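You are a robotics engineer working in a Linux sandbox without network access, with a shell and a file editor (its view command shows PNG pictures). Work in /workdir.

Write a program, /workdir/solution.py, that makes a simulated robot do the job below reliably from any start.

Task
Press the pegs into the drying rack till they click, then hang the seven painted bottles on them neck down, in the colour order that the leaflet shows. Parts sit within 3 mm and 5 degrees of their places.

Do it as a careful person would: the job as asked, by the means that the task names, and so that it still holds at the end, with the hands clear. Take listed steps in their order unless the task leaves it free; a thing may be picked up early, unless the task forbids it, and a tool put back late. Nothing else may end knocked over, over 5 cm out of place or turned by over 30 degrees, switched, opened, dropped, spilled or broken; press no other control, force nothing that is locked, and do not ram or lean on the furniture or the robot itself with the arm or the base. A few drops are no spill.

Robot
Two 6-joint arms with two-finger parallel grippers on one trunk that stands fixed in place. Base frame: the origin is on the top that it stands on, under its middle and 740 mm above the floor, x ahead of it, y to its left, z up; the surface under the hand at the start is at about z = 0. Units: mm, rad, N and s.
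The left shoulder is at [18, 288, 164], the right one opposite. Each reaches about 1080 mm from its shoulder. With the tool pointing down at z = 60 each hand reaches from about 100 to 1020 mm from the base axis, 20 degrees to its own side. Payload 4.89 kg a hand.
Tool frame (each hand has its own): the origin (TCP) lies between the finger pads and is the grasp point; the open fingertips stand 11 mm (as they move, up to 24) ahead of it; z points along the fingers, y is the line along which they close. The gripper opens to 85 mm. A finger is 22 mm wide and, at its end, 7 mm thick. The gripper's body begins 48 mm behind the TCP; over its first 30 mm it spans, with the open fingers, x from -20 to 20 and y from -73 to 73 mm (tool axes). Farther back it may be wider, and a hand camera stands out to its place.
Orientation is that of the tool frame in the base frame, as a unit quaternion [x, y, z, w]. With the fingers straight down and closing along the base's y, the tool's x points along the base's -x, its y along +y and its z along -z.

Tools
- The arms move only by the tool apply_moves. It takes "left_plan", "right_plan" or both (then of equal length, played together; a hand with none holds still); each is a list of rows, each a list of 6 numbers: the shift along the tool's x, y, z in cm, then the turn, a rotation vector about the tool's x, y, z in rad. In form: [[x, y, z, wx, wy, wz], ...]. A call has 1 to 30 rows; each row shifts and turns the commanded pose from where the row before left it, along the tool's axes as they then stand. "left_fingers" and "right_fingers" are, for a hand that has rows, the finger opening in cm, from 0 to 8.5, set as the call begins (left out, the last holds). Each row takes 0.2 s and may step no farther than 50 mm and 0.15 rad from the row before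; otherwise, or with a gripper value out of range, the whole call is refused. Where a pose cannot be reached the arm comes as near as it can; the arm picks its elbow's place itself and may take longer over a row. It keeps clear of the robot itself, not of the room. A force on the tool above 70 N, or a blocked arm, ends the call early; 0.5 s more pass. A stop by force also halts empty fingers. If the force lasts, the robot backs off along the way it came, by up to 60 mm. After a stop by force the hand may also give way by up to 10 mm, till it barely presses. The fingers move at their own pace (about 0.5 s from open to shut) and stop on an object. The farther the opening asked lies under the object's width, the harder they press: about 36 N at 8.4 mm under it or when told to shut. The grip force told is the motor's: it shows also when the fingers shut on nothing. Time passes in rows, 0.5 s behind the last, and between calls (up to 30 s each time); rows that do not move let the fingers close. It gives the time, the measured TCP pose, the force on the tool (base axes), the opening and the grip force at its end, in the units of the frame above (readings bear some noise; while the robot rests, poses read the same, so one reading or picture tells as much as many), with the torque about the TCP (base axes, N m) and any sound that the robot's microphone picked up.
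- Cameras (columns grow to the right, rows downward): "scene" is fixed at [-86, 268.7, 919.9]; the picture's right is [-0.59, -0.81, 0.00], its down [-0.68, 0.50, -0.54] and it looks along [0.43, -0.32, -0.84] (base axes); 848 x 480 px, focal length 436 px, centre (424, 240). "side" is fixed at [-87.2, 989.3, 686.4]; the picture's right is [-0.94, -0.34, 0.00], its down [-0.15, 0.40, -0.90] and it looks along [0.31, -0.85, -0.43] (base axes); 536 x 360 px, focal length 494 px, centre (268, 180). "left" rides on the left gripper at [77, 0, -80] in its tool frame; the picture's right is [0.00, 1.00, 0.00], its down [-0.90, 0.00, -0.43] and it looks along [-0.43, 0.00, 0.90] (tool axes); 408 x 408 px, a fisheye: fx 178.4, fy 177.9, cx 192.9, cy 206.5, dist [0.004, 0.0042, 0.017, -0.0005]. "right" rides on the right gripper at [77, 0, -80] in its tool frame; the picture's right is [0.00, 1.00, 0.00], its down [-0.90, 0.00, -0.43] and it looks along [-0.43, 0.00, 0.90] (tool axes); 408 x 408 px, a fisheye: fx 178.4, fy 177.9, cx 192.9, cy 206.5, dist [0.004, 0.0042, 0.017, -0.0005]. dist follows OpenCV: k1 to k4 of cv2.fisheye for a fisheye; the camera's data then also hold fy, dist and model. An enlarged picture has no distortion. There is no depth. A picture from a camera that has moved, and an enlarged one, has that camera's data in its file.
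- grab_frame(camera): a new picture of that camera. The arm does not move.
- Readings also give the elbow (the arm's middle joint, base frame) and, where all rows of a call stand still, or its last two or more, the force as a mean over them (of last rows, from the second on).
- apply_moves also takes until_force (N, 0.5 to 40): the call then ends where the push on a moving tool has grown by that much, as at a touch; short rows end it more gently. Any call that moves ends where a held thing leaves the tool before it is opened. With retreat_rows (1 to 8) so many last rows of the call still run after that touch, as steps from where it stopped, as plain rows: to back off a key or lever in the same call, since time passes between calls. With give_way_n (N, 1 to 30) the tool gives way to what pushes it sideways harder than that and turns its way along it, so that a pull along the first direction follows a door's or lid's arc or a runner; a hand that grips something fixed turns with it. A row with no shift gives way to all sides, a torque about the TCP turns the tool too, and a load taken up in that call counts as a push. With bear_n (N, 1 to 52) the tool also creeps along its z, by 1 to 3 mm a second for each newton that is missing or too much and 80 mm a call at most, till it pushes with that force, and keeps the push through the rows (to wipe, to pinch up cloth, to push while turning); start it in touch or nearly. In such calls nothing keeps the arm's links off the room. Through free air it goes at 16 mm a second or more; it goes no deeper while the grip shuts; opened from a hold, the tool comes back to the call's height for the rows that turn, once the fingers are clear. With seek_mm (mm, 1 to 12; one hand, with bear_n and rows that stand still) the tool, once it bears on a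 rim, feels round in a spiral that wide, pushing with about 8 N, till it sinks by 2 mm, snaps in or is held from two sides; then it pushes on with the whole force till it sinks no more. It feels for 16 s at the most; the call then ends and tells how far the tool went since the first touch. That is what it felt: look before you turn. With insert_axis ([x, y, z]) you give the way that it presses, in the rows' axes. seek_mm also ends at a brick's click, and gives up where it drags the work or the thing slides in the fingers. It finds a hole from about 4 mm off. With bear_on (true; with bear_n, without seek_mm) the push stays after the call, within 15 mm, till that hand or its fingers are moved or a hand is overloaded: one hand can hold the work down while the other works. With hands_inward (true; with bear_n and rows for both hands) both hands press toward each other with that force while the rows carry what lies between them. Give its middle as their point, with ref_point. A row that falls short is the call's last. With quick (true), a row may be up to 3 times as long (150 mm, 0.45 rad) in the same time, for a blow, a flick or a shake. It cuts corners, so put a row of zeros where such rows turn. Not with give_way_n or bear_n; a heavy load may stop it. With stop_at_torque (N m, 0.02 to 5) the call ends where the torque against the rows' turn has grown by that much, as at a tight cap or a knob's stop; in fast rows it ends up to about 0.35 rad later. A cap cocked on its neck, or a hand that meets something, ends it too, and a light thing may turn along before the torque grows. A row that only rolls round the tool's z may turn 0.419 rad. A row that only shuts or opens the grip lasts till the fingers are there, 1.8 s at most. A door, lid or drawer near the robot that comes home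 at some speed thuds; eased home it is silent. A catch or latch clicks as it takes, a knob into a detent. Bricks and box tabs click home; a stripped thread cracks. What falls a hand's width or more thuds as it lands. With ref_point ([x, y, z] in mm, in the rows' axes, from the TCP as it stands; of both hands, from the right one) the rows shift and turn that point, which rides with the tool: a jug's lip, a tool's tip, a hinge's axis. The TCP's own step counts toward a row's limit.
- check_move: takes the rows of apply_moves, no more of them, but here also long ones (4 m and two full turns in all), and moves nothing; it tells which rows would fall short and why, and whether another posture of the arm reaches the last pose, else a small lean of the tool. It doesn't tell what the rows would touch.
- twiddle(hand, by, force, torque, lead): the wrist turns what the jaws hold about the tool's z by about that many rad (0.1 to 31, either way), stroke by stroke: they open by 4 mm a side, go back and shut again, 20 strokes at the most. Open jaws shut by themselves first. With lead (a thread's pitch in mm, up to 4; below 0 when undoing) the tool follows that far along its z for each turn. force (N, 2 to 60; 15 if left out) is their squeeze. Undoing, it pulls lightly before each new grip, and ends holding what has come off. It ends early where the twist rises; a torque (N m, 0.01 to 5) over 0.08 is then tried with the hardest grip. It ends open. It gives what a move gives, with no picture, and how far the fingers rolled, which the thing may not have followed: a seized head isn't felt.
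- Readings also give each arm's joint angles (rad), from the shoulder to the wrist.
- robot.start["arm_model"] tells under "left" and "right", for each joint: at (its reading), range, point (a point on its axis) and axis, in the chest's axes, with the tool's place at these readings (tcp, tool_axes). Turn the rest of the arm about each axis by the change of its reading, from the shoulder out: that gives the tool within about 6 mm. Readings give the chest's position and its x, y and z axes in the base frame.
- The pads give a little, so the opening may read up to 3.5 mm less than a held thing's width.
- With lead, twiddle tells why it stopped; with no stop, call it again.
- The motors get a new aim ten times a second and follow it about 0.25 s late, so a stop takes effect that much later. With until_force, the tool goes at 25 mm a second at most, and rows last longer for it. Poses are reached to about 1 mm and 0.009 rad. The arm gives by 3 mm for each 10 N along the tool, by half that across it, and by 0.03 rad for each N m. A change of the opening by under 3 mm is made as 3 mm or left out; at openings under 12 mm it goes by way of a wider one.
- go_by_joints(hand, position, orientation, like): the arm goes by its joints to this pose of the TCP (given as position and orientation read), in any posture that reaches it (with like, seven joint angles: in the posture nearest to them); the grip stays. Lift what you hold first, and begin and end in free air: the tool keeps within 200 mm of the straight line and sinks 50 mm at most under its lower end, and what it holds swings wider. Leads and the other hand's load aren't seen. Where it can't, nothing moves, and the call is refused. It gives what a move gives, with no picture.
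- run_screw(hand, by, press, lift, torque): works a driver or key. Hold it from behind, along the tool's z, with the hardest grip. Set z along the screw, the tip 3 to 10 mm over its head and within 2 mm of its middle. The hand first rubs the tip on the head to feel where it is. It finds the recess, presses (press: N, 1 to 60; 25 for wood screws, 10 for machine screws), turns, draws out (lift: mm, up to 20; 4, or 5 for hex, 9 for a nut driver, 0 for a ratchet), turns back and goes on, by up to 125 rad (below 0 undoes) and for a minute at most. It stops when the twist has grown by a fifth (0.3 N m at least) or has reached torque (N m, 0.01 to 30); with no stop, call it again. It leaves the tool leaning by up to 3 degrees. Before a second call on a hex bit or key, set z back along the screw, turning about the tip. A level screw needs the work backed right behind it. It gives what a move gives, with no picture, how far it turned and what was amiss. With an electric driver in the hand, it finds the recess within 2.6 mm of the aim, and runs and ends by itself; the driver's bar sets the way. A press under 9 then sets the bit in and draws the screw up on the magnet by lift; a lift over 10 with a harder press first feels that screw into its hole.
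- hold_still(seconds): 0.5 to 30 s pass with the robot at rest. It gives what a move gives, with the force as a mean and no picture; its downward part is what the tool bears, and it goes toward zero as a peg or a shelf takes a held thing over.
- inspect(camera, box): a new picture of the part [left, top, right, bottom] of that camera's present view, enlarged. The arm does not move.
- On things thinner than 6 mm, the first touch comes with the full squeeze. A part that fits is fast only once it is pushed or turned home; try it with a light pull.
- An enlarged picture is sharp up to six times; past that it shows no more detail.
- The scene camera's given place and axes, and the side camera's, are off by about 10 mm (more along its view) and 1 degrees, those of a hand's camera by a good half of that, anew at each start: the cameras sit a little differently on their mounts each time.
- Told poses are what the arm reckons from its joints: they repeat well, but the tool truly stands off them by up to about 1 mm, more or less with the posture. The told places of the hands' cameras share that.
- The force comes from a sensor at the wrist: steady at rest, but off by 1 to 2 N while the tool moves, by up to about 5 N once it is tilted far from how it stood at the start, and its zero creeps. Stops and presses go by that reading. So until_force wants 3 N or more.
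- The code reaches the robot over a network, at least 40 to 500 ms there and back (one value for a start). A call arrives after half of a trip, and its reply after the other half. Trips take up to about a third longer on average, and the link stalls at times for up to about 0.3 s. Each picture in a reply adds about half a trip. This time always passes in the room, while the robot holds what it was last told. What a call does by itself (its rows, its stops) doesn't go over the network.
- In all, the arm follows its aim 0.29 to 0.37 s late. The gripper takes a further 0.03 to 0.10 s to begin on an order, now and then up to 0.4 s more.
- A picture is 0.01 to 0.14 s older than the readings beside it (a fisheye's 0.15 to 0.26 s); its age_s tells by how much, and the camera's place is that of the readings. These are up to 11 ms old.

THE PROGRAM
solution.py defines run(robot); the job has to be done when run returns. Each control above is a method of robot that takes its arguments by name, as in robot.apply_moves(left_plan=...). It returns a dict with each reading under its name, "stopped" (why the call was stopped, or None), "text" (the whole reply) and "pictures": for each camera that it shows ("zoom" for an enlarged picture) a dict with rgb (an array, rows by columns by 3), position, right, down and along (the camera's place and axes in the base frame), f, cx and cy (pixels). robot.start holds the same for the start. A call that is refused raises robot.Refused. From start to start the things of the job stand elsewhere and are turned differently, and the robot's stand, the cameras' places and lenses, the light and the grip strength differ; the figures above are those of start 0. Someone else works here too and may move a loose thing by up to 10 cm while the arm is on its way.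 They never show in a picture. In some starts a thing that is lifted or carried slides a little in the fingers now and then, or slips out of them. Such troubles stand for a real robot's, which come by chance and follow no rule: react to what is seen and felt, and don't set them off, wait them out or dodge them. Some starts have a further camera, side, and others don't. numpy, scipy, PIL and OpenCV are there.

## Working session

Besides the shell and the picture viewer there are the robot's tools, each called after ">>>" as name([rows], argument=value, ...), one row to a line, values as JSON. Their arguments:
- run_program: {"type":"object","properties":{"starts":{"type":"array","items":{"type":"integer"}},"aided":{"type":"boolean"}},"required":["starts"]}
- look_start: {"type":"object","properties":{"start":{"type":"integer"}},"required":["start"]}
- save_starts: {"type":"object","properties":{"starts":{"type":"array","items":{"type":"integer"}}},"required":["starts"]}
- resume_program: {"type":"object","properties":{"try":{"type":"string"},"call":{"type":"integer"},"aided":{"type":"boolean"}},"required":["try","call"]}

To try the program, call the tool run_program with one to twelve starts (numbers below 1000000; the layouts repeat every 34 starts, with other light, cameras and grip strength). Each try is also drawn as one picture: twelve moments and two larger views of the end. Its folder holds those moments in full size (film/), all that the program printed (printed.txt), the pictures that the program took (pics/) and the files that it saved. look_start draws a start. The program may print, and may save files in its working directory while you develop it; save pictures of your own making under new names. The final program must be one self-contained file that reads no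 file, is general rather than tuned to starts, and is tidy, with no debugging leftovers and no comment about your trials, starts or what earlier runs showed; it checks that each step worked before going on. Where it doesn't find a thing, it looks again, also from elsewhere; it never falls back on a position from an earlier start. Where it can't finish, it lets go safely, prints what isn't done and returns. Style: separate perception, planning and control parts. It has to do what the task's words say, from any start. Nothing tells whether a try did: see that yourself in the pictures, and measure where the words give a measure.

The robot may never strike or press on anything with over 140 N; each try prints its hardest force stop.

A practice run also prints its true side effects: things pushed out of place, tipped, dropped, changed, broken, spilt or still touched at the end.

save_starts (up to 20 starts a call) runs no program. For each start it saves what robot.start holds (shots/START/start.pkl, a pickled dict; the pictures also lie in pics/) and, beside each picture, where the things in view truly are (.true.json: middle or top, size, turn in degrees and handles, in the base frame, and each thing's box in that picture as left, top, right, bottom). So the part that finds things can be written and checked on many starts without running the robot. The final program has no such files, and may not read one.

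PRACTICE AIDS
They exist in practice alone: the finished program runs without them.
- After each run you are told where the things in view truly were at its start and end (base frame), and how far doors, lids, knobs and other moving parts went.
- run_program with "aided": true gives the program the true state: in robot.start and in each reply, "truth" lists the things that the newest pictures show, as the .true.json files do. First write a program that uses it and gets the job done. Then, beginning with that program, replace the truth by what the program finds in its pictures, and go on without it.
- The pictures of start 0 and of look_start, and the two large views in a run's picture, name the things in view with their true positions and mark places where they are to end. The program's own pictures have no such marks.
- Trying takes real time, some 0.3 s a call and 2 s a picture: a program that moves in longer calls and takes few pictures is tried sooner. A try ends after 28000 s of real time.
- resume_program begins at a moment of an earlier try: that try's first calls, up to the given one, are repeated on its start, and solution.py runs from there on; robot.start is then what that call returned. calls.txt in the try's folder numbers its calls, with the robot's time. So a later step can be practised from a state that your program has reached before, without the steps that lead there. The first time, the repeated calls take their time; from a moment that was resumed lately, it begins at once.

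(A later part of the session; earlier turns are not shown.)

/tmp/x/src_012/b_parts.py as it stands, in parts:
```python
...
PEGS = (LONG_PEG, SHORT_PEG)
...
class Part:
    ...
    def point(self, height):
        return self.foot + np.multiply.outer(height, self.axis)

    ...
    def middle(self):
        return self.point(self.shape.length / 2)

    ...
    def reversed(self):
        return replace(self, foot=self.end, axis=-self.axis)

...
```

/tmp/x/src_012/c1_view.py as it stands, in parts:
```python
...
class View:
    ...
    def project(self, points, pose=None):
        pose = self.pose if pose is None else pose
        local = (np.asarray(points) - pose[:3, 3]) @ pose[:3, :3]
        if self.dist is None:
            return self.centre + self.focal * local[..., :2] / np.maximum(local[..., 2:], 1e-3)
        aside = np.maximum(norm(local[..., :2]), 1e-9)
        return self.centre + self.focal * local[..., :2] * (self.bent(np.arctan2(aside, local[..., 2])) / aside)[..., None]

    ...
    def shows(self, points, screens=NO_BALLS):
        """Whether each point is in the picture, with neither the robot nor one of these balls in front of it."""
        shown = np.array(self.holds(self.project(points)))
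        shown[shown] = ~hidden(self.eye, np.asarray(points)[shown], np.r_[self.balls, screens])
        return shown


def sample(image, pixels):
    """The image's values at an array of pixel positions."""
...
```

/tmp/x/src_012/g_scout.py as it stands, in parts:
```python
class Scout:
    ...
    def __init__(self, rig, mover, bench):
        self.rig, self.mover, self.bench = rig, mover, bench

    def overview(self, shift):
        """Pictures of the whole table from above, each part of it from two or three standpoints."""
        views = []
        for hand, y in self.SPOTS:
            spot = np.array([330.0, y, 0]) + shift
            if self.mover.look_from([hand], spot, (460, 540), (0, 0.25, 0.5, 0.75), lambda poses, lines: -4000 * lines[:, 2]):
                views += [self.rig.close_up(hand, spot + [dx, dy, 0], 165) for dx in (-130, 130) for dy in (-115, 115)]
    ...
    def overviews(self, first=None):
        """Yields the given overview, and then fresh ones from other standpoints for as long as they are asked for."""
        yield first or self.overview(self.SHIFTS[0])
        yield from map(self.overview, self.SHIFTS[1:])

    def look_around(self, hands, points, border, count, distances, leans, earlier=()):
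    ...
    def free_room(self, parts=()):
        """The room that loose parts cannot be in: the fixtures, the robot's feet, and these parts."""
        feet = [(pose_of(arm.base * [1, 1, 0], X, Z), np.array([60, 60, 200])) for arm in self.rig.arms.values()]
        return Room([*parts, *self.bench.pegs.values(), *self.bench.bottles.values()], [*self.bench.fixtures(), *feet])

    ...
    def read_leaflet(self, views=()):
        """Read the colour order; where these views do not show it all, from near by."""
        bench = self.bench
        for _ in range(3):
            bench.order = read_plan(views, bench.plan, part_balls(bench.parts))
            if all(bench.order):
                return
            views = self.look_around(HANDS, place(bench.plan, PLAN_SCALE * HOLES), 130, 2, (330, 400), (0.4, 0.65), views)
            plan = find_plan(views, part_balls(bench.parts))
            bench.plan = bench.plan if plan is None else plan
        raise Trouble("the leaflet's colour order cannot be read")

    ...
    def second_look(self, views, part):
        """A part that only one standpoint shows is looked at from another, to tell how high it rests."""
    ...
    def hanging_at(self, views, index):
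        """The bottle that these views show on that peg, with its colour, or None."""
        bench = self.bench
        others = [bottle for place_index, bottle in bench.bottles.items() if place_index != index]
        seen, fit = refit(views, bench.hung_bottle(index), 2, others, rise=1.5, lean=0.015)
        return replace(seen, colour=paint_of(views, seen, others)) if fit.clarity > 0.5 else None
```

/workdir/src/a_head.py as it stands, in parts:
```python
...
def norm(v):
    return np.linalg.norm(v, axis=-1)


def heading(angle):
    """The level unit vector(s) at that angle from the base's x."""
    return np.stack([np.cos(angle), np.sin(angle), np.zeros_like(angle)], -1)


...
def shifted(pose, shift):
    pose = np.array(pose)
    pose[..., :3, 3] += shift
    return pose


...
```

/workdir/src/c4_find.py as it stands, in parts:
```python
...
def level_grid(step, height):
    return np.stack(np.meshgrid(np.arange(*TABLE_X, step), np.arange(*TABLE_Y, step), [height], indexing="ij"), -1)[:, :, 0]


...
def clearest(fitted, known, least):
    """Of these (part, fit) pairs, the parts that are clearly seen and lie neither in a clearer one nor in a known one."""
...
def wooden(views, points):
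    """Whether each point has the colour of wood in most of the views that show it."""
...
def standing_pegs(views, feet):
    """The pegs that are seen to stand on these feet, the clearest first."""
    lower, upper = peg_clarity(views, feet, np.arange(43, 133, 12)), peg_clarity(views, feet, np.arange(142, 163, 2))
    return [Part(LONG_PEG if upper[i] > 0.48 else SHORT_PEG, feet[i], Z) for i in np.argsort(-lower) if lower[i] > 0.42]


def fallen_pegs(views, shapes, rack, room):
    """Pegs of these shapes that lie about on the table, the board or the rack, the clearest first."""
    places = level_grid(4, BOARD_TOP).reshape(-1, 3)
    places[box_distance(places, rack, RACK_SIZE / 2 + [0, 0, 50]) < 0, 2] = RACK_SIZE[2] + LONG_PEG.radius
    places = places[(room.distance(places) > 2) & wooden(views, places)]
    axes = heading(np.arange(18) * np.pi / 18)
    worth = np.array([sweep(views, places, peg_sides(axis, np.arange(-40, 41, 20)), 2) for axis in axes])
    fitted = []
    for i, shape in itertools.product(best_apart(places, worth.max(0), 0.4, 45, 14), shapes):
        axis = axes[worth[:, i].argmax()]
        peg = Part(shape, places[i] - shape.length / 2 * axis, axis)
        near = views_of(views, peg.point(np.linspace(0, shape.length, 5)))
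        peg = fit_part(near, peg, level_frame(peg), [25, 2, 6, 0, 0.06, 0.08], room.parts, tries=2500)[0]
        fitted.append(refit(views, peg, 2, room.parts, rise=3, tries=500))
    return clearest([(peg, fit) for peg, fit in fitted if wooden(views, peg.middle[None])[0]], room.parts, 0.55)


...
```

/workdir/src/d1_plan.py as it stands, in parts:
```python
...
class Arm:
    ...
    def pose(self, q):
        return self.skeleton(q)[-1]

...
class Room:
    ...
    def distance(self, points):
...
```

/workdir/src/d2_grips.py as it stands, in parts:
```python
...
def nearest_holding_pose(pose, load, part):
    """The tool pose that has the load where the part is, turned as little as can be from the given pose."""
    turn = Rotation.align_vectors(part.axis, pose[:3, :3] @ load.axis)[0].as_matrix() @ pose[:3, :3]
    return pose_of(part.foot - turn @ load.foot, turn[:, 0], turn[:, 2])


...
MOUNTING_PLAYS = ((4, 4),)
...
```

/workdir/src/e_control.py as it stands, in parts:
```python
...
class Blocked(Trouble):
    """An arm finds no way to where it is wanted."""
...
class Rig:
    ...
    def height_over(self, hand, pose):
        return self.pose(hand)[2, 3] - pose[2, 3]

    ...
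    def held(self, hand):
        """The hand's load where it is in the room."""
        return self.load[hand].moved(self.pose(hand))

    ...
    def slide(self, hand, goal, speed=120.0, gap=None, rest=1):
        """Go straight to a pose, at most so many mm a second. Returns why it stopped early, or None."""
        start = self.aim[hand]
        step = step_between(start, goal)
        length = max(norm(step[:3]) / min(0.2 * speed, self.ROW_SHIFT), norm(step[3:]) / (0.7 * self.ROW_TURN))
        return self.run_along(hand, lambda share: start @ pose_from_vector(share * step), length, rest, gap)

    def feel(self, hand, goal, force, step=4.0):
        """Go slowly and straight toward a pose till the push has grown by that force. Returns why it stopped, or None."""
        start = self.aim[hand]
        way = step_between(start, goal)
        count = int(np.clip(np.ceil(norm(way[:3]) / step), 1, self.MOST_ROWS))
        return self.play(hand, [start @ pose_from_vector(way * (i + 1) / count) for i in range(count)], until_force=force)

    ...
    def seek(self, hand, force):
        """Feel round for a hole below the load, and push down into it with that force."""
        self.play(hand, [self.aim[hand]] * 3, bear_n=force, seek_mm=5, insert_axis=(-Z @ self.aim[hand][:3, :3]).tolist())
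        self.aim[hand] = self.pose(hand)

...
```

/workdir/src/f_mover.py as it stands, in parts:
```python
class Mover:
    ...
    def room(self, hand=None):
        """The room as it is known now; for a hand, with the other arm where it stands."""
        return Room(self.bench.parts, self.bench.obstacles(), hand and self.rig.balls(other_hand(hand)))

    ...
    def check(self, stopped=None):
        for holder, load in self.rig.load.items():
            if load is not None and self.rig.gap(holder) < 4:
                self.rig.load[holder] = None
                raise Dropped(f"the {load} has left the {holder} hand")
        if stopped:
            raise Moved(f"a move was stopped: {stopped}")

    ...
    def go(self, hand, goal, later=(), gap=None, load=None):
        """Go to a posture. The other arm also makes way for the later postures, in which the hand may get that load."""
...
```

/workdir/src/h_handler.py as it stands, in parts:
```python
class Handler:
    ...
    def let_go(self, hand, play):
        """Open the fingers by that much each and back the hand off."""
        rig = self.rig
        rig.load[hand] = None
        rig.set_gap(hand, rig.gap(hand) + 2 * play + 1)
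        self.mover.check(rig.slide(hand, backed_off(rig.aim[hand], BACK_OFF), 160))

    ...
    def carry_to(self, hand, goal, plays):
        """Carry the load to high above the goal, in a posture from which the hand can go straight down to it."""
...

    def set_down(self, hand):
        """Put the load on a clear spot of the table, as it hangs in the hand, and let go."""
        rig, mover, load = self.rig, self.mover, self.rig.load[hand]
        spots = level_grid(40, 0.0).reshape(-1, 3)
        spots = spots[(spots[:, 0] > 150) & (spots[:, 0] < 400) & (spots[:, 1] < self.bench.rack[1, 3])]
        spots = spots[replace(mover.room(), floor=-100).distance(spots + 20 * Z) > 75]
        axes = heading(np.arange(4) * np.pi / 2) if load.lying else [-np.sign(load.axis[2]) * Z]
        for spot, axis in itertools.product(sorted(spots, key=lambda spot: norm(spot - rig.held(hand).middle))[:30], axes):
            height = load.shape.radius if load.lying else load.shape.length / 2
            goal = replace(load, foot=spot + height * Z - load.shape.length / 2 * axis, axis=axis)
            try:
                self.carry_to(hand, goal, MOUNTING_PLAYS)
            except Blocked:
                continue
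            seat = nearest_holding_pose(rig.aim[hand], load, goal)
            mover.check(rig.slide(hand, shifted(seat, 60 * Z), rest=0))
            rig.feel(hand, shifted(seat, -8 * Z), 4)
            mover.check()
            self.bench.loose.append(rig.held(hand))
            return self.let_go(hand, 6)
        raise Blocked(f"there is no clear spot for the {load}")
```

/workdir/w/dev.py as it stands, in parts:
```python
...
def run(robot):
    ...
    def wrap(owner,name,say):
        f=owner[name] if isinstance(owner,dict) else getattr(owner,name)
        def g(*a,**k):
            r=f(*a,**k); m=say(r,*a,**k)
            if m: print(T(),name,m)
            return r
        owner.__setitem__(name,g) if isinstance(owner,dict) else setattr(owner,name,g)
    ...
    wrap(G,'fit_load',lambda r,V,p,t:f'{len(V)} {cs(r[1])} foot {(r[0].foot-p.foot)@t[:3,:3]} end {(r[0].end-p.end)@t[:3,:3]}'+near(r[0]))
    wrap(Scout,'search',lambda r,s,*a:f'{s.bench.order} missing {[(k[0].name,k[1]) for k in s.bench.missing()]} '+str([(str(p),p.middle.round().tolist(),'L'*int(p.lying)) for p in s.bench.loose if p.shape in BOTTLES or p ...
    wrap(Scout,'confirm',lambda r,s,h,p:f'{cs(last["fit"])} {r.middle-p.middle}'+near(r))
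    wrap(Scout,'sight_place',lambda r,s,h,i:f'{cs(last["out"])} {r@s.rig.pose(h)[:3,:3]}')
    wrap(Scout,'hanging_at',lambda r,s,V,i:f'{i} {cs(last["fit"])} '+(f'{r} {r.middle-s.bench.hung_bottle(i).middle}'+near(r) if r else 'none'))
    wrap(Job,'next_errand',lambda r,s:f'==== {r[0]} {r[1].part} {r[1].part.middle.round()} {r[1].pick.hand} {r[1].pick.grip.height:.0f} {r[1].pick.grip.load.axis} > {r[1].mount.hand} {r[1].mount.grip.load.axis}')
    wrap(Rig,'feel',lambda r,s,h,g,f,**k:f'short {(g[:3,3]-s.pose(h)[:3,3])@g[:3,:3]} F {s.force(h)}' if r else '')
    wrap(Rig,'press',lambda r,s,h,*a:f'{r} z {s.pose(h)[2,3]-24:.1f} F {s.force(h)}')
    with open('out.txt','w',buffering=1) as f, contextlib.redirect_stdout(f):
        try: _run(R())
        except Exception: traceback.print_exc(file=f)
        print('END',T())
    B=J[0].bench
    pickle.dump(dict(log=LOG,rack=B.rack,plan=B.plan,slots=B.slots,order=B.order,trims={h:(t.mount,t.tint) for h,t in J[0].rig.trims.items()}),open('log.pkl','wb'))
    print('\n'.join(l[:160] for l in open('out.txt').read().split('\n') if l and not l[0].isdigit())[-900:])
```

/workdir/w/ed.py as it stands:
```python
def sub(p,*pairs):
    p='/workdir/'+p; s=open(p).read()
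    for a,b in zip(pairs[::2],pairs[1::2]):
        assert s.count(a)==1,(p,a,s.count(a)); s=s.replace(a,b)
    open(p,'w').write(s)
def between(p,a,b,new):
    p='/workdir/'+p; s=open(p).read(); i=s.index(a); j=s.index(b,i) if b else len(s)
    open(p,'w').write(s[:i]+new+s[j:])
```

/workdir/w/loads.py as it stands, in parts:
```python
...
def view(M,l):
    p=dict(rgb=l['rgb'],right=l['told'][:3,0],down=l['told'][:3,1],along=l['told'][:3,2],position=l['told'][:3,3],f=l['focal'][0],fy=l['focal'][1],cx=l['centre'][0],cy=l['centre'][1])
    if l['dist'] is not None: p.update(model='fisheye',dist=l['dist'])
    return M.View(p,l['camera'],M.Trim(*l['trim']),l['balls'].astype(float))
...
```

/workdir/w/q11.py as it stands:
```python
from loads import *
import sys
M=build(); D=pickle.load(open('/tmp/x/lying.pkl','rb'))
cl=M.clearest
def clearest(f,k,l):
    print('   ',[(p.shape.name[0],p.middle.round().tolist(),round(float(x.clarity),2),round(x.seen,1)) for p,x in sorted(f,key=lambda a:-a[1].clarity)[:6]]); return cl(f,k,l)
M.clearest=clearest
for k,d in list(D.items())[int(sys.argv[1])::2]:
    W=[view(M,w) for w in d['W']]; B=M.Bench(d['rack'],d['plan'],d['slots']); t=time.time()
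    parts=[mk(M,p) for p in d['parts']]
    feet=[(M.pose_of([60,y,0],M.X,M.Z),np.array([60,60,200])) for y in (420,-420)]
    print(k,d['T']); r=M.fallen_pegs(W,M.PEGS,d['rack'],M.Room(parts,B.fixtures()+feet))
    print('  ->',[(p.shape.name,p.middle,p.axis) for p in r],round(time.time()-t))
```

```bash
cd /workdir/w; python - <<'E'
from ed import *
sub('src/c4_find.py',
'''def fallen_pegs(views, shapes, rack, room):''',
'''def end_contrast(views, peg):
    """How much the tone changes across the fainter one of a peg's two ends."""
    changes = []
    for end in (peg, peg.reversed()):
        points = end.point(np.array([8.0, -8.0]))
        tones = [view.tones(sample(view.rgb, view.project(points))) for view in views if view.shows(points).all()]
        changes.append(np.median([norm(inside - outside) for inside, outside in tones] or [0]))
    return min(changes)


def fallen_pegs(views, shapes, rack, room):''',
'''    return clearest([(peg, fit) for peg, fit in fitted if wooden(views, peg.middle[None])[0]], room.parts, 0.55)''',
'''    fitted = [(peg, fit) for peg, fit in fitted if wooden(views, peg.middle[None])[0] and end_contrast(views, peg) > 0.22]
    return clearest(fitted, room.parts, 0.55)''')
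sub('src/g_scout.py',
'''        bench = self.bench
        wanted = Counter(shape for shape, _ in bench.wanted().elements() if shape in PEGS)
        pegs = standing_pegs(views, bench.slots) if wanted else []
        return pegs
''','''        """The pegs in the holder and, if they are too few, those that lie about."""
        bench = self.bench
        wanted = Counter(shape for shape, _ in bench.wanted().elements() if shape in PEGS)
        pegs = standing_pegs(views, bench.slots) if wanted else []
        if len(pegs) < wanted.total():
            lacking = wanted - Counter(peg.shape for peg in pegs)
            pegs += [self.second_look(views, peg) for peg in fallen_pegs(views, lacking, bench.rack, self.free_room(pegs))]
        return pegs
''',
'if fit.clarity > 0.5 else None','if fit.clarity > 0.55 else None')
E
python q11.py 0 | grep -v '^    ' & python q11.py 1 | grep -v '^    '; wait
```

```text
('012_start70', 98) {('long peg', (339.0, 291.0, 99.0), -77.0, 25), ('long peg', (266.0, 443.0, 33.0), 30.0, 90)}
  -> [('long peg', array([265.85, 441.88,  32.93]), array([-0.49,  0.87, -0.01])), ('long peg', array([262.71, 449.15,  18.33]), array([-0.49,  0.87, -0.01])), ('short peg', array([ 276.72, -195.51,    2.15]), array([ 1., -0.,  0.]))] 18
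('012_start76', 60) {('long peg', (191.0, -124.0, 12.0), -68.0, 95)}
  -> [('long peg', array([ 190.78, -121.31,    7.89]), array([-0.98,  0.18, -0.06])), ('short peg', array([548.22, 502.65,   9.51]), array([-0.,  1., -0.])), ('long peg', array([213.69, -48.3 ,   0.63]), array([-0.  ,  1.  , -0.01]))] 17
('012_start81', 191) {('long peg', (255.0, 421.0, 32.0), 1.0, 97), ('long peg', (400.0, 420.0, 5.0), -171.0, 90)}
  -> [('long peg', array([400.89, 419.16,   7.65]), array([-0.15,  0.99, -0.02])), ('long peg', array([252.98, 428.2 ,   6.47]), array([0.03, 1.  , 0.  ])), ('long peg', array([256.39, 422.15,  29.48]), array([0.03, 1.  , 0.01])), ('long peg', array([ 313.12, -244.48,    2.54]), array([ 1., -0.,  0.]))] 18
('012_start70', 122) {('long peg', (339.0, 291.0, 99.0), -77.0, 25), ('long peg', (266.0, 443.0, 33.0), 30.0, 90)}
  -> [('long peg', array([266.66, 441.07,  31.03]), array([-0.5 ,  0.87,  0.05]))] 18
('012_start76', 84) {('long peg', (191.0, -124.0, 12.0), -68.0, 95)}
  -> [('long peg', array([ 192.59, -122.38,    9.63]), array([-0.99,  0.17, -0.02])), ('long peg', array([214.43, -48.13,  10.47]), array([ 0.01,  1.  , -0.02]))] 19
('012_start81', 215) {('long peg', (255.0, 421.0, 32.0), 1.0, 97), ('long peg', (400.0, 420.0, 5.0), -171.0, 90)}
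  -> [('long peg', array([400.89, 419.99,   4.75]), array([-0.15,  0.99, -0.01])), ('short peg', array([256.57, 447.72,   8.82]), array([0., 1., 0.])), ('short peg', array([303.91, 648.08,  12.14]), array([ 1., -0.,  0.])), ('short peg', array([ 280.7 , -244.32,    0.88]), array([ 1., -0., -0.]))] 17
```

```bash
cd /workdir/w; python - <<'E'
from ed import *
sub('src/g_scout.py',
'''            pegs += [self.second_look(views, peg) for peg in fallen_pegs(views, lacking, bench.rack, self.free_room(pegs))]
''','''            fallen = fallen_pegs(views, lacking, bench.rack, self.free_room(pegs))
            pegs += [self.second_look(views, peg) for peg in fallen[:lacking.total()]]
''',
'''        self.rig, self.mover, self.bench = rig, mover, bench

    def overview(self, shift):
        """Pictures of the whole table from above, each part of it from two or three standpoints."""
        views = []
''','''        self.rig, self.mover, self.bench = rig, mover, bench
        self.shifts = itertools.cycle(self.SHIFTS)

    def overview(self):
        """Pictures of the whole table from above, each part of it from two or three standpoints, and from other ones
        than the last time."""
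        views, shift = [], next(self.shifts)
''',
'''        """Yields the given overview, and then fresh ones from other standpoints for as long as they are asked for."""
        yield first or self.overview(self.SHIFTS[0])
        yield from map(self.overview, self.SHIFTS[1:])
''','''        """Yields the given overview, and then a few fresh ones for as long as they are asked for."""
        yield first or self.overview()
        for _ in self.SHIFTS[1:]:
            yield self.overview()
''')
between('src/h_handler.py','    def set_down(self, hand):',None,'''    def rests(self, hand):
        """Where the load could be put down as it hangs in the hand: in a free slot of the holder, or on a clear spot of
        the table."""
        bench, load, room = self.bench, self.rig.load[hand], self.mover.room()
        slots = [slot for slot in bench.slots if load.shape in PEGS and not load.lying and room.distance(slot[None] + 100 * Z) > 10]
        spots = level_grid(40, 0.0).reshape(-1, 3)
        spots = spots[(spots[:, 0] > 150) & (spots[:, 0] < 400) & (spots[:, 1] < bench.rack[1, 3])]
        spots = spots[replace(room, floor=-100).distance(spots + 20 * Z) > 75]
        axes = heading(np.arange(4) * np.pi / 2) if load.lying else [-np.sign(load.axis[2]) * Z]
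        height = load.shape.radius if load.lying else load.shape.length / 2
        for spot in slots + sorted(spots, key=lambda spot: norm(spot - self.rig.held(hand).middle))[:30]:
            for axis in axes:
                yield replace(load, foot=spot + height * Z - load.shape.length / 2 * axis, axis=axis)

    def set_down(self, hand):
        """Put the load down safely and let go."""
        rig, mover, load = self.rig, self.mover, self.rig.load[hand]
        for goal in self.rests(hand):
            try:
                self.carry_to(hand, goal, MOUNTING_PLAYS)
            except Blocked:
                continue
            seat = nearest_holding_pose(rig.aim[hand], load, goal)
            mover.check(rig.slide(hand, shifted(seat, 60 * Z), rest=0))
            rig.feel(hand, shifted(seat, -8 * Z), 4)
            if load.shape in PEGS and rig.height_over(hand, seat) > 20:
                rig.seek(hand, 10)
            mover.check()
            self.bench.loose.append(rig.held(hand))
            return self.let_go(hand, 6)
        raise Blocked(f"there is no clear spot for the {load}")
''')
sub('w/dev.py',
'''    with open('out.txt',''','''    wrap(Rig,'seek',lambda r,s,h,*a:f'z {s.pose(h)[:3,3]} '+s.state['text'][:400].replace('\\n',' '))
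    wrap(Rig,'would_reach',lambda r,s,h,w:'' if r else f'NO {h} {np.round(w[-1],2).tolist()}')
    wrap(Handler,'set_down',lambda r,s,h:'done')
    with open('out.txt',''')
E
cd /workdir; w/mk.sh w/dev.py; python -c "import solution"; cd w; (python t9.py 0 7 13 | tail -20 & python t9.py 4 21 30 | tail -20; wait)
```

```text
4 728 276 22 [5, 5, 3] OK
21 717 272 16 [5, 5, 3] OK
30 761 276 22 [5, 5, 3] OK
0 745 280 27 [5, 5, 3] OK
7 745 279 25 [5, 5, 3] OK
13 778 286 34 [5, 5, 3] OK
```

>>> run_program(starts=[38,89,115,68,75,73], aided=true)

```text
start 38: the program ran to its end; ended at 1020 s after 712 calls; force stops 0; side effects: none; picture: runs/013_start38/film.png
truly, at the start (base frame, mm): mini bottle middle [250.0, -466.0, 59.0], turned -90.0 degrees; mini bottle middle [254.0, -403.0, 59.0], turned 141.0 degrees; mini bottle middle [298.0, -276.0, 59.0], turned 162.0 degrees; mini bottle middle [138.0, -310.0, 20.0], turned -87.0 degrees; cordial bottle middle [325.0, -530.0, 74.0], turned 175.0 degrees; cordial bottle middle [371.0, -298.0, 74.0], turned -180.0 degrees; cordial bottle middle [373.0, -677.0, 65.0], turned 121.0 degrees; short peg middle [460.0, -299.0, 80.0], turned -90.0 degrees; short peg middle [460.0, -383.0, 80.0], turned -90.0 degrees; short peg middle [460.0, -425.0, 80.0], turned -90.0 degrees; short peg middle [460.0, -551.0, 80.0], turned -90.0 degrees; long peg middle [460.0, -341.0, 95.0], turned -90.0 degrees; long peg middle [460.0, -467.0, 95.0], turned -90.0 degrees; long peg middle [460.0, -509.0, 95.0], turned -90.0 degrees; drying rack leaflet middle [614.0, -169.0, 133.0], turned -92.0 degrees; fingertip dauber middle [432.0, 75.0, 50.0], turned -90.0 degrees
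truly, at the end (base frame, mm): mini bottle middle [244.0, 20.0, 98.0], turned -15.0 degrees; mini bottle middle [245.0, -50.0, 98.0], turned -171.0 degrees; mini bottle middle [243.0, -120.0, 98.0], turned -26.0 degrees; mini bottle middle [243.0, -189.0, 98.0], turned 2.0 degrees; cordial bottle middle [317.0, -154.0, 113.0], turned -91.0 degrees; cordial bottle middle [316.0, -84.0, 113.0], turned -30.0 degrees; cordial bottle middle [317.0, -16.0, 113.0], turned -46.0 degrees; short peg middle [244.0, 20.0, 75.0], turned -45.0 degrees; short peg middle [244.0, -50.0, 75.0], turned -30.0 degrees; short peg middle [244.0, -120.0, 75.0], turned -30.0 degrees; short peg middle [244.0, -190.0, 75.0], turned -29.0 degrees; long peg middle [316.0, -15.0, 90.0], turned -45.0 degrees; long peg middle [316.0, -85.0, 90.0], turned -29.0 degrees; long peg middle [316.0, -155.0, 90.0], turned -26.0 degrees; fingertip dauber middle [432.0, 75.0, 50.0], turned -90.0 degrees; pink bottle middle [430.0, 300.0, 40.0], turned 0.0 degrees
Setback: no part that is wanted next is in reach.
Setback: no part that is wanted next is in reach.
Setback: no part that is wanted next is in reach.
Stopping: there were too many setbacks in a row.
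Not done: the cordial bottle for place 1 is not hung; the cordial bottle for place 3 is not hung.
END 1020

start 89: the program ran to its end; ended at 1191 s after 714 calls; force stops 0; side effects: none; picture: runs/013_start89/film.png
truly, at the start (base frame, mm): mini bottle middle [226.0, -600.0, 59.0], turned 87.0 degrees; mini bottle middle [147.0, -675.0, 20.0], turned 92.0 degrees; mini bottle middle [304.0, -580.0, 59.0], turned -89.0 degrees; mini bottle middle [224.0, -459.0, 59.0], turned -172.0 degrees; cordial bottle middle [430.0, -782.0, 24.0], turned 177.0 degrees; cordial bottle middle [365.0, -473.0, 74.0], turned -79.0 degrees; cordial bottle middle [489.0, -785.0, 24.0], turned 4.0 degrees; short peg middle [460.0, -399.0, 80.0], turned -90.0 degrees; short peg middle [460.0, -483.0, 80.0], turned -90.0 degrees; short peg middle [460.0, -525.0, 80.0], turned -90.0 degrees; short peg middle [460.0, -651.0, 80.0], turned -90.0 degrees; long peg middle [460.0, -441.0, 95.0], turned -90.0 degrees; long peg middle [460.0, -567.0, 95.0], turned -90.0 degrees; long peg middle [460.0, -609.0, 95.0], turned -90.0 degrees; fingertip dauber middle [432.0, -25.0, 50.0], turned -90.0 degrees; pink bottle middle [430.0, 200.0, 40.0], turned 0.0 degrees
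truly, at the end (base frame, mm): mini bottle middle [243.0, -292.0, 98.0], turned 167.0 degrees; mini bottle middle [241.0, -153.0, 98.0], turned -132.0 degrees; mini bottle middle [242.0, -223.0, 98.0], turned 149.0 degrees; mini bottle middle [241.0, -82.0, 98.0], turned 66.0 degrees; cordial bottle middle [313.0, -116.0, 113.0], turned -91.0 degrees; cordial bottle middle [314.0, -185.0, 113.0], turned -177.0 degrees; cordial bottle middle [314.0, -258.0, 113.0], turned -55.0 degrees; short peg middle [241.0, -82.0, 75.0], turned -30.0 degrees; short peg middle [242.0, -152.0, 75.0], turned -25.0 degrees; short peg middle [242.0, -222.0, 75.0], turned -44.0 degrees; short peg middle [242.0, -292.0, 75.0], turned -44.0 degrees; long peg middle [313.0, -117.0, 90.0], turned -30.0 degrees; long peg middle [314.0, -187.0, 90.0], turned -26.0 degrees; long peg middle [314.0, -257.0, 90.0], turned -45.0 degrees; fingertip dauber middle [432.0, -25.0, 50.0], turned -90.0 degrees; bottle board middle [349.0, -525.0, 22.0], turned -90.0 degrees
Setback: no part that is wanted next is in reach.
Setback: no part that is wanted next is in reach.
Setback: no part that is wanted next is in reach.
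Stopping: there were too many setbacks in a row.
Not done: the cordial bottle for place 1 is not hung; the cordial bottle for place 2 is not hung; the cordial bottle for place 3 is not hung; the mini bottle fo
END 1190

start 115: the program ran to its end; ended at 963 s after 545 calls; force stops 0; side effects: none; picture: runs/013_start115/film.png
truly, at the start (base frame, mm): mini bottle middle [274.0, -299.0, 20.0], turned 179.0 degrees; mini bottle middle [415.0, 2.0, 59.0], turned -106.0 degrees; cordial bottle middle [539.0, -180.0, 65.0], turned 77.0 degrees; cordial bottle middle [318.0, 20.0, 74.0], turned 149.0 degrees; cordial bottle middle [411.0, -77.0, 74.0], turned -19.0 degrees; short peg middle [460.0, 51.0, 80.0], turned -90.0 degrees; short peg middle [460.0, -33.0, 80.0], turned -90.0 degrees; short peg middle [460.0, -75.0, 80.0], turned -90.0 degrees; short peg middle [460.0, -201.0, 80.0], turned -90.0 degrees; long peg middle [460.0, 9.0, 95.0], turned -90.0 degrees; long peg middle [460.0, -117.0, 95.0], turned -90.0 degrees; long peg middle [460.0, -159.0, 95.0], turned -90.0 degrees; drying rack leaflet middle [629.0, 216.0, 133.0], turned -91.0 degrees; fingertip dauber middle [431.0, 425.0, 50.0], turned -90.0 degrees; drying rack middle [280.0, 265.0, 14.0], turned -90.0 degrees; bottle board middle [350.0, -75.0, 22.0], turned -90.0 degrees
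truly, at the end (base frame, mm): mini bottle middle [243.0, 160.0, 98.0], turned -6.0 degrees; mini bottle middle [244.0, 300.0, 98.0], turned -123.0 degrees; mini bottle middle [245.0, 230.0, 98.0], turned -29.0 degrees; mini bottle middle [244.0, 370.0, 98.0], turned -29.0 degrees; cordial bottle middle [317.0, 195.0, 113.0], turned 102.0 degrees; cordial bottle middle [316.0, 266.0, 113.0], turned 61.0 degrees; cordial bottle middle [317.0, 336.0, 113.0], turned -116.0 degrees; short peg middle [244.0, 230.0, 75.0], turned -75.0 degrees; short peg middle [244.0, 160.0, 75.0], turned -90.0 degrees; short peg middle [244.0, 370.0, 75.0], turned 45.0 degrees; short peg middle [244.0, 300.0, 75.0], turned -30.0 degrees; long peg middle [316.0, 335.0, 90.0], turned -45.0 degrees; long peg middle [316.0, 265.0, 90.0], turned -60.0 degrees; long peg middle [316.0, 195.0, 90.0], turned -61.0 degrees; drying rack middle [280.0, 265.0, 14.0], turned -90.0 degrees
All pegs are pressed home and all bottles hang.
END 963

start 68: the program ran to its end; ended at 1069 s after 714 calls; force stops 0; side effects: none; picture: runs/013_start68/film.png
truly, at the start (base frame, mm): mini bottle middle [267.0, -40.0, 59.0], turned 2.0 degrees; mini bottle middle [228.0, -249.0, 59.0], turned -19.0 degrees; mini bottle middle [179.0, 8.0, 59.0], turned -117.0 degrees; mini bottle middle [225.0, -116.0, 59.0], turned 178.0 degrees; cordial bottle middle [484.0, -380.0, 24.0], turned -180.0 degrees; cordial bottle middle [351.0, 5.0, 74.0], turned 22.0 degrees; cordial bottle middle [354.0, -167.0, 74.0], turned -78.0 degrees; short peg middle [410.0, 1.0, 80.0], turned -90.0 degrees; short peg middle [410.0, -83.0, 80.0], turned -90.0 degrees; short peg middle [410.0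, -125.0, 80.0], turned -90.0 degrees; short peg middle [410.0, -251.0, 80.0], turned -90.0 degrees; long peg middle [410.0, -41.0, 95.0], turned -90.0 degrees; long peg middle [410.0, -167.0, 95.0], turned -90.0 degrees; long peg middle [410.0, -209.0, 95.0], turned -90.0 degrees; drying rack leaflet middle [568.0, 133.0, 133.0], turned -89.0 degrees; fingertip dauber middle [381.0, 375.0, 50.0], turned -90.0 degrees
truly, at the end (base frame, mm): mini bottle middle [193.0, 322.0, 98.0], turned -92.0 degrees; mini bottle middle [193.0, 252.0, 98.0], turned -116.0 degrees; mini bottle middle [192.0, 183.0, 98.0], turned 11.0 degrees; mini bottle middle [192.0, 113.0, 98.0], turned 47.0 degrees; cordial bottle middle [264.0, 148.0, 113.0], turned -167.0 degrees; cordial bottle middle [264.0, 217.0, 113.0], turned -157.0 degrees; cordial bottle middle [265.0, 287.0, 113.0], turned -87.0 degrees; short peg middle [192.0, 183.0, 75.0], turned -52.0 degrees; short peg middle [192.0, 112.0, 75.0], turned -60.0 degrees; short peg middle [193.0, 323.0, 75.0], turned 92.0 degrees; short peg middle [193.0, 252.0, 75.0], turned -31.0 degrees; long peg middle [265.0, 287.0, 90.0], turned -60.0 degrees; long peg middle [265.0, 217.0, 90.0], turned -45.0 degrees; long peg middle [264.0, 147.0, 90.0], turned -45.0 degrees; drying rack leaflet middle [568.0, 133.0, 133.0], turned -89.0 degrees; bottle board middle [301.0, -125.0, 22.0], turned -90.0 degrees
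Setback: no part that is wanted next is in reach.
Setback: no part that is wanted next is in reach.
Setback: no part that is wanted next is in reach.
Stopping: there were too many setbacks in a row.
Not done: the cordial bottle for place 3 is not hung; the mini bottle for place 6 is not hung; the mini bottle for place 7 is not hung.
END 1068

start 75: the program ran to its end; ended at 916 s after 510 calls; force stops 0; side effects: none; picture: runs/013_start75/film.png
truly, at the start (base frame, mm): mini bottle middle [224.0, -188.0, 59.0], turned -57.0 degrees; mini bottle middle [231.0, -269.0, 59.0], turned -48.0 degrees; mini bottle middle [250.0, -2.0, 59.0], turned -90.0 degrees; mini bottle middle [244.0, -119.0, 59.0], turned 104.0 degrees; cordial bottle middle [537.0, -270.0, 65.0], turned 143.0 degrees; cordial bottle middle [325.0, -62.0, 74.0], turned -22.0 degrees; cordial bottle middle [393.0, -375.0, 24.0], turned 3.0 degrees; short peg middle [460.0, 1.0, 80.0], turned -90.0 degrees; short peg middle [460.0, -83.0, 80.0], turned -90.0 degrees; short peg middle [460.0, -125.0, 80.0], turned -90.0 degrees; short peg middle [460.0, -251.0, 80.0], turned -90.0 degrees; long peg middle [460.0, -41.0, 95.0], turned -90.0 degrees; long peg middle [460.0, -167.0, 95.0], turned -90.0 degrees; long peg middle [460.0, -209.0, 95.0], turned -90.0 degrees; drying rack leaflet middle [624.0, 172.0, 133.0], turned -91.0 degrees; bottle board middle [350.0, -125.0, 22.0], turned -90.0 degrees
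truly, at the end (base frame, mm): mini bottle middle [243.0, 320.0, 98.0], turned -97.0 degrees; mini bottle middle [244.0, 251.0, 98.0], turned -119.0 degrees; mini bottle middle [244.0, 181.0, 98.0], turned -105.0 degrees; mini bottle middle [244.0, 110.0, 98.0], turned 105.0 degrees; cordial bottle middle [315.0, 285.0, 113.0], turned 51.0 degrees; cordial bottle middle [316.0, 215.0, 113.0], turned -138.0 degrees; cordial bottle middle [316.0, 145.0, 113.0], turned 59.0 degrees; short peg middle [244.0, 250.0, 75.0], turned -60.0 degrees; short peg middle [244.0, 180.0, 75.0], turned -59.0 degrees; short peg middle [244.0, 110.0, 75.0], turned -60.0 degrees; short peg middle [244.0, 320.0, 75.0], turned -18.0 degrees; long peg middle [316.0, 285.0, 90.0], turned -61.0 degrees; long peg middle [316.0, 215.0, 90.0], turned -43.0 degrees; long peg middle [316.0, 145.0, 90.0], turned -43.0 degrees; drying rack middle [280.0, 215.0, 14.0], turned -90.0 degrees; fingertip dauber middle [431.0, 375.0, 50.0], turned -90.0 degrees
Setback: the pink mini bottle has left the right hand.
All pegs are pressed home and all bottles hang.
END 916

start 73: the program ran to its end; ended at 1012 s after 476 calls; force stops 0; side effects: none; picture: runs/013_start73/film.png
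truly, at the start (base frame, mm): mini bottle middle [254.0, -593.0, 59.0], turned 46.0 degrees; mini bottle middle [392.0, -459.0, 59.0], turned -167.0 degrees; mini bottle middle [227.0, -402.0, 59.0], turned -123.0 degrees; mini bottle middle [277.0, -480.0, 59.0], turned -26.0 degrees; cordial bottle middle [350.0, -660.0, 74.0], turned 139.0 degrees; cordial bottle middle [332.0, -387.0, 74.0], turned 67.0 degrees; cordial bottle middle [396.0, -570.0, 74.0], turned -13.0 degrees; short peg middle [460.0, -399.0, 80.0], turned -90.0 degrees; short peg middle [460.0, -483.0, 80.0], turned -90.0 degrees; short peg middle [460.0, -525.0, 80.0], turned -90.0 degrees; short peg middle [460.0, -651.0, 80.0], turned -90.0 degrees; long peg middle [460.0, -441.0, 95.0], turned -90.0 degrees; long peg middle [460.0, -567.0, 95.0], turned -90.0 degrees; long peg middle [460.0, -609.0, 95.0], turned -90.0 degrees; drying rack leaflet middle [631.0, -245.0, 133.0], turned -91.0 degrees; fingertip dauber middle [432.0, -25.0, 50.0], turned -90.0 degrees
truly, at the end (base frame, mm): mini bottle middle [244.0, -290.0, 98.0], turned 15.0 degrees; mini bottle middle [244.0, -150.0, 98.0], turned -73.0 degrees; mini bottle middle [244.0, -219.0, 98.0], turned -102.0 degrees; mini bottle middle [243.0, -81.0, 98.0], turned -33.0 degrees; cordial bottle middle [316.0, -255.0, 113.0], turned -78.0 degrees; cordial bottle middle [315.0, -185.0, 113.0], turned 52.0 degrees; cordial bottle middle [315.0, -116.0, 113.0], turned 103.0 degrees; short peg middle [244.0, -80.0, 75.0], turned -31.0 degrees; short peg middle [244.0, -150.0, 75.0], turned -32.0 degrees; short peg middle [244.0, -220.0, 75.0], turned -46.0 degrees; short peg middle [244.0, -290.0, 75.0], turned -45.0 degrees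; long peg middle [316.0, -115.0, 90.0], turned -30.0 degrees; long peg middle [316.0, -185.0, 90.0], turned -30.0 degrees; long peg middle [316.0, -255.0, 90.0], turned -46.0 degrees; drying rack middle [280.0, -185.0, 14.0], turned -90.0 degrees; fingertip dauber middle [432.0, -25.0, 50.0], turned -90.0 degrees
All pegs are pressed home and all bottles hang.
END 1011
```

```bash
cd /workdir/runs; for s in 38 89 115 68 75 73; do echo == $s; grep -E 'hanging_at|Setback|Trying|would_reach|seek' 013_start$s/out.txt | cut -c1-170 | head -24; done
```

```text
== 38
373 seek z [ 241.  -119.4  123.2] time: 372.8 left_position: [409.5, 268.9, 413.8] left_orientation: [-0.296, 0.955, -0.001, -0.002] left_wrist_force: [-0.2, -0.8, -0.6] 
845 hanging_at 3 c0.85/2.9 pink mini bottle [ 1.5  0.1 -0. ] err [ 1.4  0.5 -0.4] tilt 179.9/180
845 hanging_at 4 c0.78/3.0 white mini bottle [1.6 0.1 0.1] err [ 0.5  0.5 -0.3] tilt 179.7/180
845 hanging_at 0 c0.79/2.7 black cordial bottle [ 2.7 -0.8 -0.3] err [ 1.6  0.6 -0.7] tilt 179.8/180
845 hanging_at 1 c0.83/2.8 pink cordial bottle [1.9 0.9 0.2] err [ 1.8  0.3 -0.2] tilt 179.9/180
845 hanging_at 2 c0.84/2.6 black cordial bottle [ 2.9  0.7 -0.2] err [ 1.8  0.1 -0.7] tilt 179.5/180
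845 hanging_at 5 c0.87/3.0 blue mini bottle [ 0.1 -0.3  0. ] err [ 1.   0.1 -0.4] tilt 179.8/180
845 hanging_at 6 c0.87/3.0 pink mini bottle [0.6 0.2 0. ] err [ 1.6 -0.4 -0.4] tilt 179.8/180
Setback: no part that is wanted next is in reach.
Setback: no part that is wanted next is in reach.
Setback: no part that is wanted next is in reach.
== 89
214 seek z [ 312.2 -183.5  156.1] time: 214.4 left_position: [98.8, 110.6, 571.3] left_orientation: [0.667, 0.745, 0.002, -0.002] left_wrist_force: [-0.2, -0.7, -0.1] lef
362 seek z [ 238.7 -149.   126.3] time: 362.0 left_position: [98.8, 110.6, 571.3] left_orientation: [0.667, 0.745, 0.002, -0.002] left_wrist_force: [-0.2, -0.3, -0.1] lef
965 hanging_at 3 c0.79/3.0 pink mini bottle [-3.2 -1.4  0.5] err [-1.2  0.8 -0.2] tilt 179.8/180
965 hanging_at 0 c0.85/2.8 black cordial bottle [-3.2 -0.9 -1.1] err [-1.2  0.4 -1.7] tilt 179.9/180
965 hanging_at 1 c0.85/3.0 pink cordial bottle [-2.6 -0.1 -0.1] err [-1.5  0.2 -0.8] tilt 179.7/180
965 hanging_at 2 c0.83/2.9 black cordial bottle [-2.8 -3.9 -1.3] err [-1.5 -0.6 -2. ] tilt 179.9/180
965 hanging_at 4 c0.73/2.9 white mini bottle [-4.5 -2.5 -1.1] err [-2.4  0.7 -1.7] tilt 179.4/180
965 hanging_at 5 c0.78/2.4 blue mini bottle [-2.6 -2.3  0.5] err [-1.4  0.9 -0.2] tilt 179.7/180
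965 hanging_at 6 c0.84/3.0 pink mini bottle [-2.  -3.  -0.8] err [-1.7 -0.8 -1.5] tilt 179.7/180
Setback: no part that is wanted next is in reach.
Setback: no part that is wanted next is in reach.
Setback: no part that is wanted next is in reach.
== 115
963 hanging_at 0 c0.75/2.8 black cordial bottle [0.8 0.8 1.2] err [-0.5  0.9  0.5] tilt 179.6/180
963 hanging_at 1 c0.86/2.8 pink cordial bottle [-0.6  0.4  1.8] err [-0.9  0.4  1.1] tilt 179.7/180
963 hanging_at 2 c0.83/2.7 black cordial bottle [ 0.8 -0.   0.9] err [-0.5  1.   0.3] tilt 179.2/180
963 hanging_at 5 c0.86/3.0 blue mini bottle [ 1.  -0.8  1.8] err [-0.3  0.2  1.1] tilt 179.8/180
963 hanging_at 6 c0.87/3.0 pink mini bottle [-0.7 -0.1  2. ] err [0.  0.9 1.3] tilt 179.9/180
963 hanging_at 3 c0.83/2.9 pink mini bottle [ 0.4 -1.   1.6] err [0.1 0.1 0.9] tilt 179.8/180
963 hanging_at 4 c0.65/3.0 white mini bottle [ 0.5 -0.4  1. ] err [0.2 0.7 0.4] tilt 179.8/180
== 68
255 seek z [192.7 185.9 126.8] time: 254.8 left_position: [-62.7, 243.4, 515.9] left_orientation: [0.614, 0.79, 0.002, 0.002] left_wrist_force: [0.6, -0.4, -0.2] left_mea
894 hanging_at 0 c0.85/2.7 black cordial bottle [-0.2  2.  -0.2] err [ 0.7 -0.2 -0.3] tilt 179.3/180
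894 hanging_at 1 c0.82/3.0 pink cordial bottle [-1.1  1.7 -0. ] err [ 0.8 -0.5 -0.1] tilt 179.7/180
894 hanging_at 2 c0.87/2.8 black cordial bottle [-1.6  2.7 -0.4] err [ 0.3 -0.4 -0.5] tilt 179.7/180
894 hanging_at 5 c0.84/2.8 blue mini bottle [-1.6  3.2 -0.2] err [ 0.3 -0.1 -0.3] tilt 179.4/180
894 hanging_at 6 c0.85/3.0 pink mini bottle [-1.7  2.6 -0.4] err [ 0.2 -0.7 -0.4] tilt 179.7/180
894 hanging_at 4 c0.71/2.8 white mini bottle [-0.8  2.1  0.1] err [ 0.1 -0.2  0. ] tilt 179.6/180
894 hanging_at 3 c0.82/2.9 pink mini bottle [-0.3  1.4 -0.2] err [ 0.6 -0.8 -0.3] tilt 179.7/180
Setback: no part that is wanted next is in reach.
Setback: no part that is wanted next is in reach.
Setback: no part that is wanted next is in reach.
== 75
Setback: the pink mini bottle has left the right hand.
916 hanging_at 4 c0.66/3.0 white mini bottle [0.3 0.5 0.2] err [-0.3 -0.3 -0.2] tilt 179.6/180
916 hanging_at 0 c0.85/2.8 black cordial bottle [-0.2 -0.   0. ] err [ 0.1  0.3 -0.3] tilt 179.7/180
916 hanging_at 1 c0.85/3.0 pink cordial bottle [0.6 0.1 0.7] err [-0.   0.3  0.3] tilt 179.9/180
916 hanging_at 2 c0.84/2.8 black cordial bottle [ 0.9  0.1 -0.3] err [ 0.4  0.4 -0.7] tilt 179.5/180
916 hanging_at 5 c0.87/3.0 blue mini bottle [0.5 0.3 0.5] err [ 0.  -0.6  0.1] tilt 179.6/180
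916 hanging_at 6 c0.83/2.9 pink mini bottle [ 0.8 -0.2  0.8] err [ 0.4 -0.1  0.4] tilt 179.5/180
916 hanging_at 3 c0.86/3.0 pink mini bottle [-0.7  0.3  0.4] err [-0.4  0.5  0.1] tilt 179.7/180
== 73
1011 hanging_at 3 c0.80/2.9 pink mini bottle [-0.3 -1.3  1.3] err [1.3 0.1 0.8] tilt 179.8/180
1011 hanging_at 5 c0.81/2.3 blue mini bottle [0.7 0.3 0.8] err [ 1.2 -0.3  0.4] tilt 179.9/180
1011 hanging_at 0 c0.85/2.9 black cordial bottle [-1.  -1.3  1.4] err [0.6 0.  0.9] tilt 179.6/180
1011 hanging_at 1 c0.76/3.0 pink cordial bottle [-0.4 -0.6  1.6] err [ 1.1 -0.3  1.1] tilt 179.9/180
1011 hanging_at 2 c0.79/2.9 black cordial bottle [0.3 0.6 1.9] err [0.8 0.9 1.4] tilt 179.9/180
1011 hanging_at 4 c0.67/2.8 white mini bottle [ 0.7 -0.6  1.3] err [ 1.3 -0.2  0.9] tilt 179.8/180
1011 hanging_at 6 c0.87/3.0 pink mini bottle [0.3 0.4 2.7] err [0.7 0.8 2.2] tilt 179.6/180
```

```bash
cd /workdir/w; cat ds2.py; cat loads.py | head -30; cat mont.py
```

```text
from ds import *
def get2(M,run):
    V,d,fx=data.load(M,f'/workdir/runs/{run}/log.pkl')
    for v,l in zip(V,d['log']): v.l=l
    for h,(m,t) in d['trims'].items(): fx[h].mount=m; fx[h].tint=t
    return V,d,fx
def mk(M,t):
    S={s.name:s for s in M.BOTTLES+M.PEGS}
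    return M.Part(S[t[0]],t[1],t[2],*t[3:])
from ds2 import *
def peg_loads(M,step=1):
    """(views, nominal part, tcp, name) with nominal right"""
    S={s.name:s for s in M.BOTTLES+M.PEGS}; out=[]
    for run in RUNS[:12]:
        V,d,fx=get(M,run); k=0
        for i,v in enumerate(V):
            if v.tag!='load' or not isinstance(v.l.get('truth'),dict): continue
            W=[v] if v.camera==v.extra[3] else [V[i-1],v]
            p=M.Part(S[v.extra[0]],v.extra[1],v.extra[2]); tcp=W[0].tcp
            for w in W:
                off=w.balls[:,:3]-p.foot; w.balls=w.balls[(M.norm(np.cross(off,p.axis))>2.5)|(w.balls[:,3]>26)]
            t=v.l['truth']; q=truth_parts(M,[dict(t,tilt=t['tilt']+1e-3)])[0]
            if M.norm(q.middle-p.middle)>30 or (run.endswith("64") and i>100): continue
            out.append(dict(W=[dict(rgb=w.rgb,told=w.told,focal=w.focal,centre=w.centre,dist=w.dist,balls=w.balls,camera=w.camera,trim=(w.trim.mount,w.trim.tint)) for w in W],p=(p.shape.name,p.foot,p.axis),tcp=tcp,name=f'{run} {i}',mid=q.middle,tilt=t['tilt']))
    return out
def view(M,l):
    p=dict(rgb=l['rgb'],right=l['told'][:3,0],down=l['told'][:3,1],along=l['told'][:3,2],position=l['told'][:3,3],f=l['focal'][0],fy=l['focal'][1],cx=l['centre'][0],cy=l['centre'][1])
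    if l['dist'] is not None: p.update(model='fisheye',dist=l['dist'])
    return M.View(p,l['camera'],M.Trim(*l['trim']),l['balls'].astype(float))
if __name__=='__main__':
    M=build(); L=peg_loads(M); os.makedirs('/tmp/x',exist_ok=True); pickle.dump(L,open('/tmp/x/loads.pkl','wb')); print(len(L))
    res=[]
    for l in L[::3]:
        p=mk(M,l['p'])
        if p.shape not in M.PEGS or (p.axis@l['tcp'][:3,2])>-0.98: continue
        v=view(M,l['W'][0]); row=[]
        for r in (3.4,3.7,4.0,4.3,4.6):
            f=M.fit_outline([v],lambda mv,eye:M.ring(M.place(mv,p.end),p.axis,r,32),M.pose_of(p.end,l['tcp'][:3,0],l['tcp'][:3,2]),[0.7,0.7,0,0,0,0],tries=200); row.append(f.clarity)
        res.append(row)
import sys,cv2,numpy as np
def mont(files,out,cols,scale=1.0,labels=None):
    ims=[cv2.imread(f) if isinstance(f,str) else f for f in files]
    h=max(i.shape[0] for i in ims); w=max(i.shape[1] for i in ims)
    rows=(len(ims)+cols-1)//cols
    M=np.zeros((rows*h,cols*w,3),np.uint8)
    for k,i in enumerate(ims):
        i=i.copy()
        if labels: cv2.putText(i,str(labels[k]),(5,20),0,0.7,(0,255,255),2)
        M[k//cols*h:k//cols*h+i.shape[0],k%cols*w:k%cols*w+i.shape[1]]=i
    if scale!=1: M=cv2.resize(M,None,fx=scale,fy=scale,interpolation=cv2.INTER_AREA if scale<1 else cv2.INTER_CUBIC)
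    cv2.imwrite(out,M)
```

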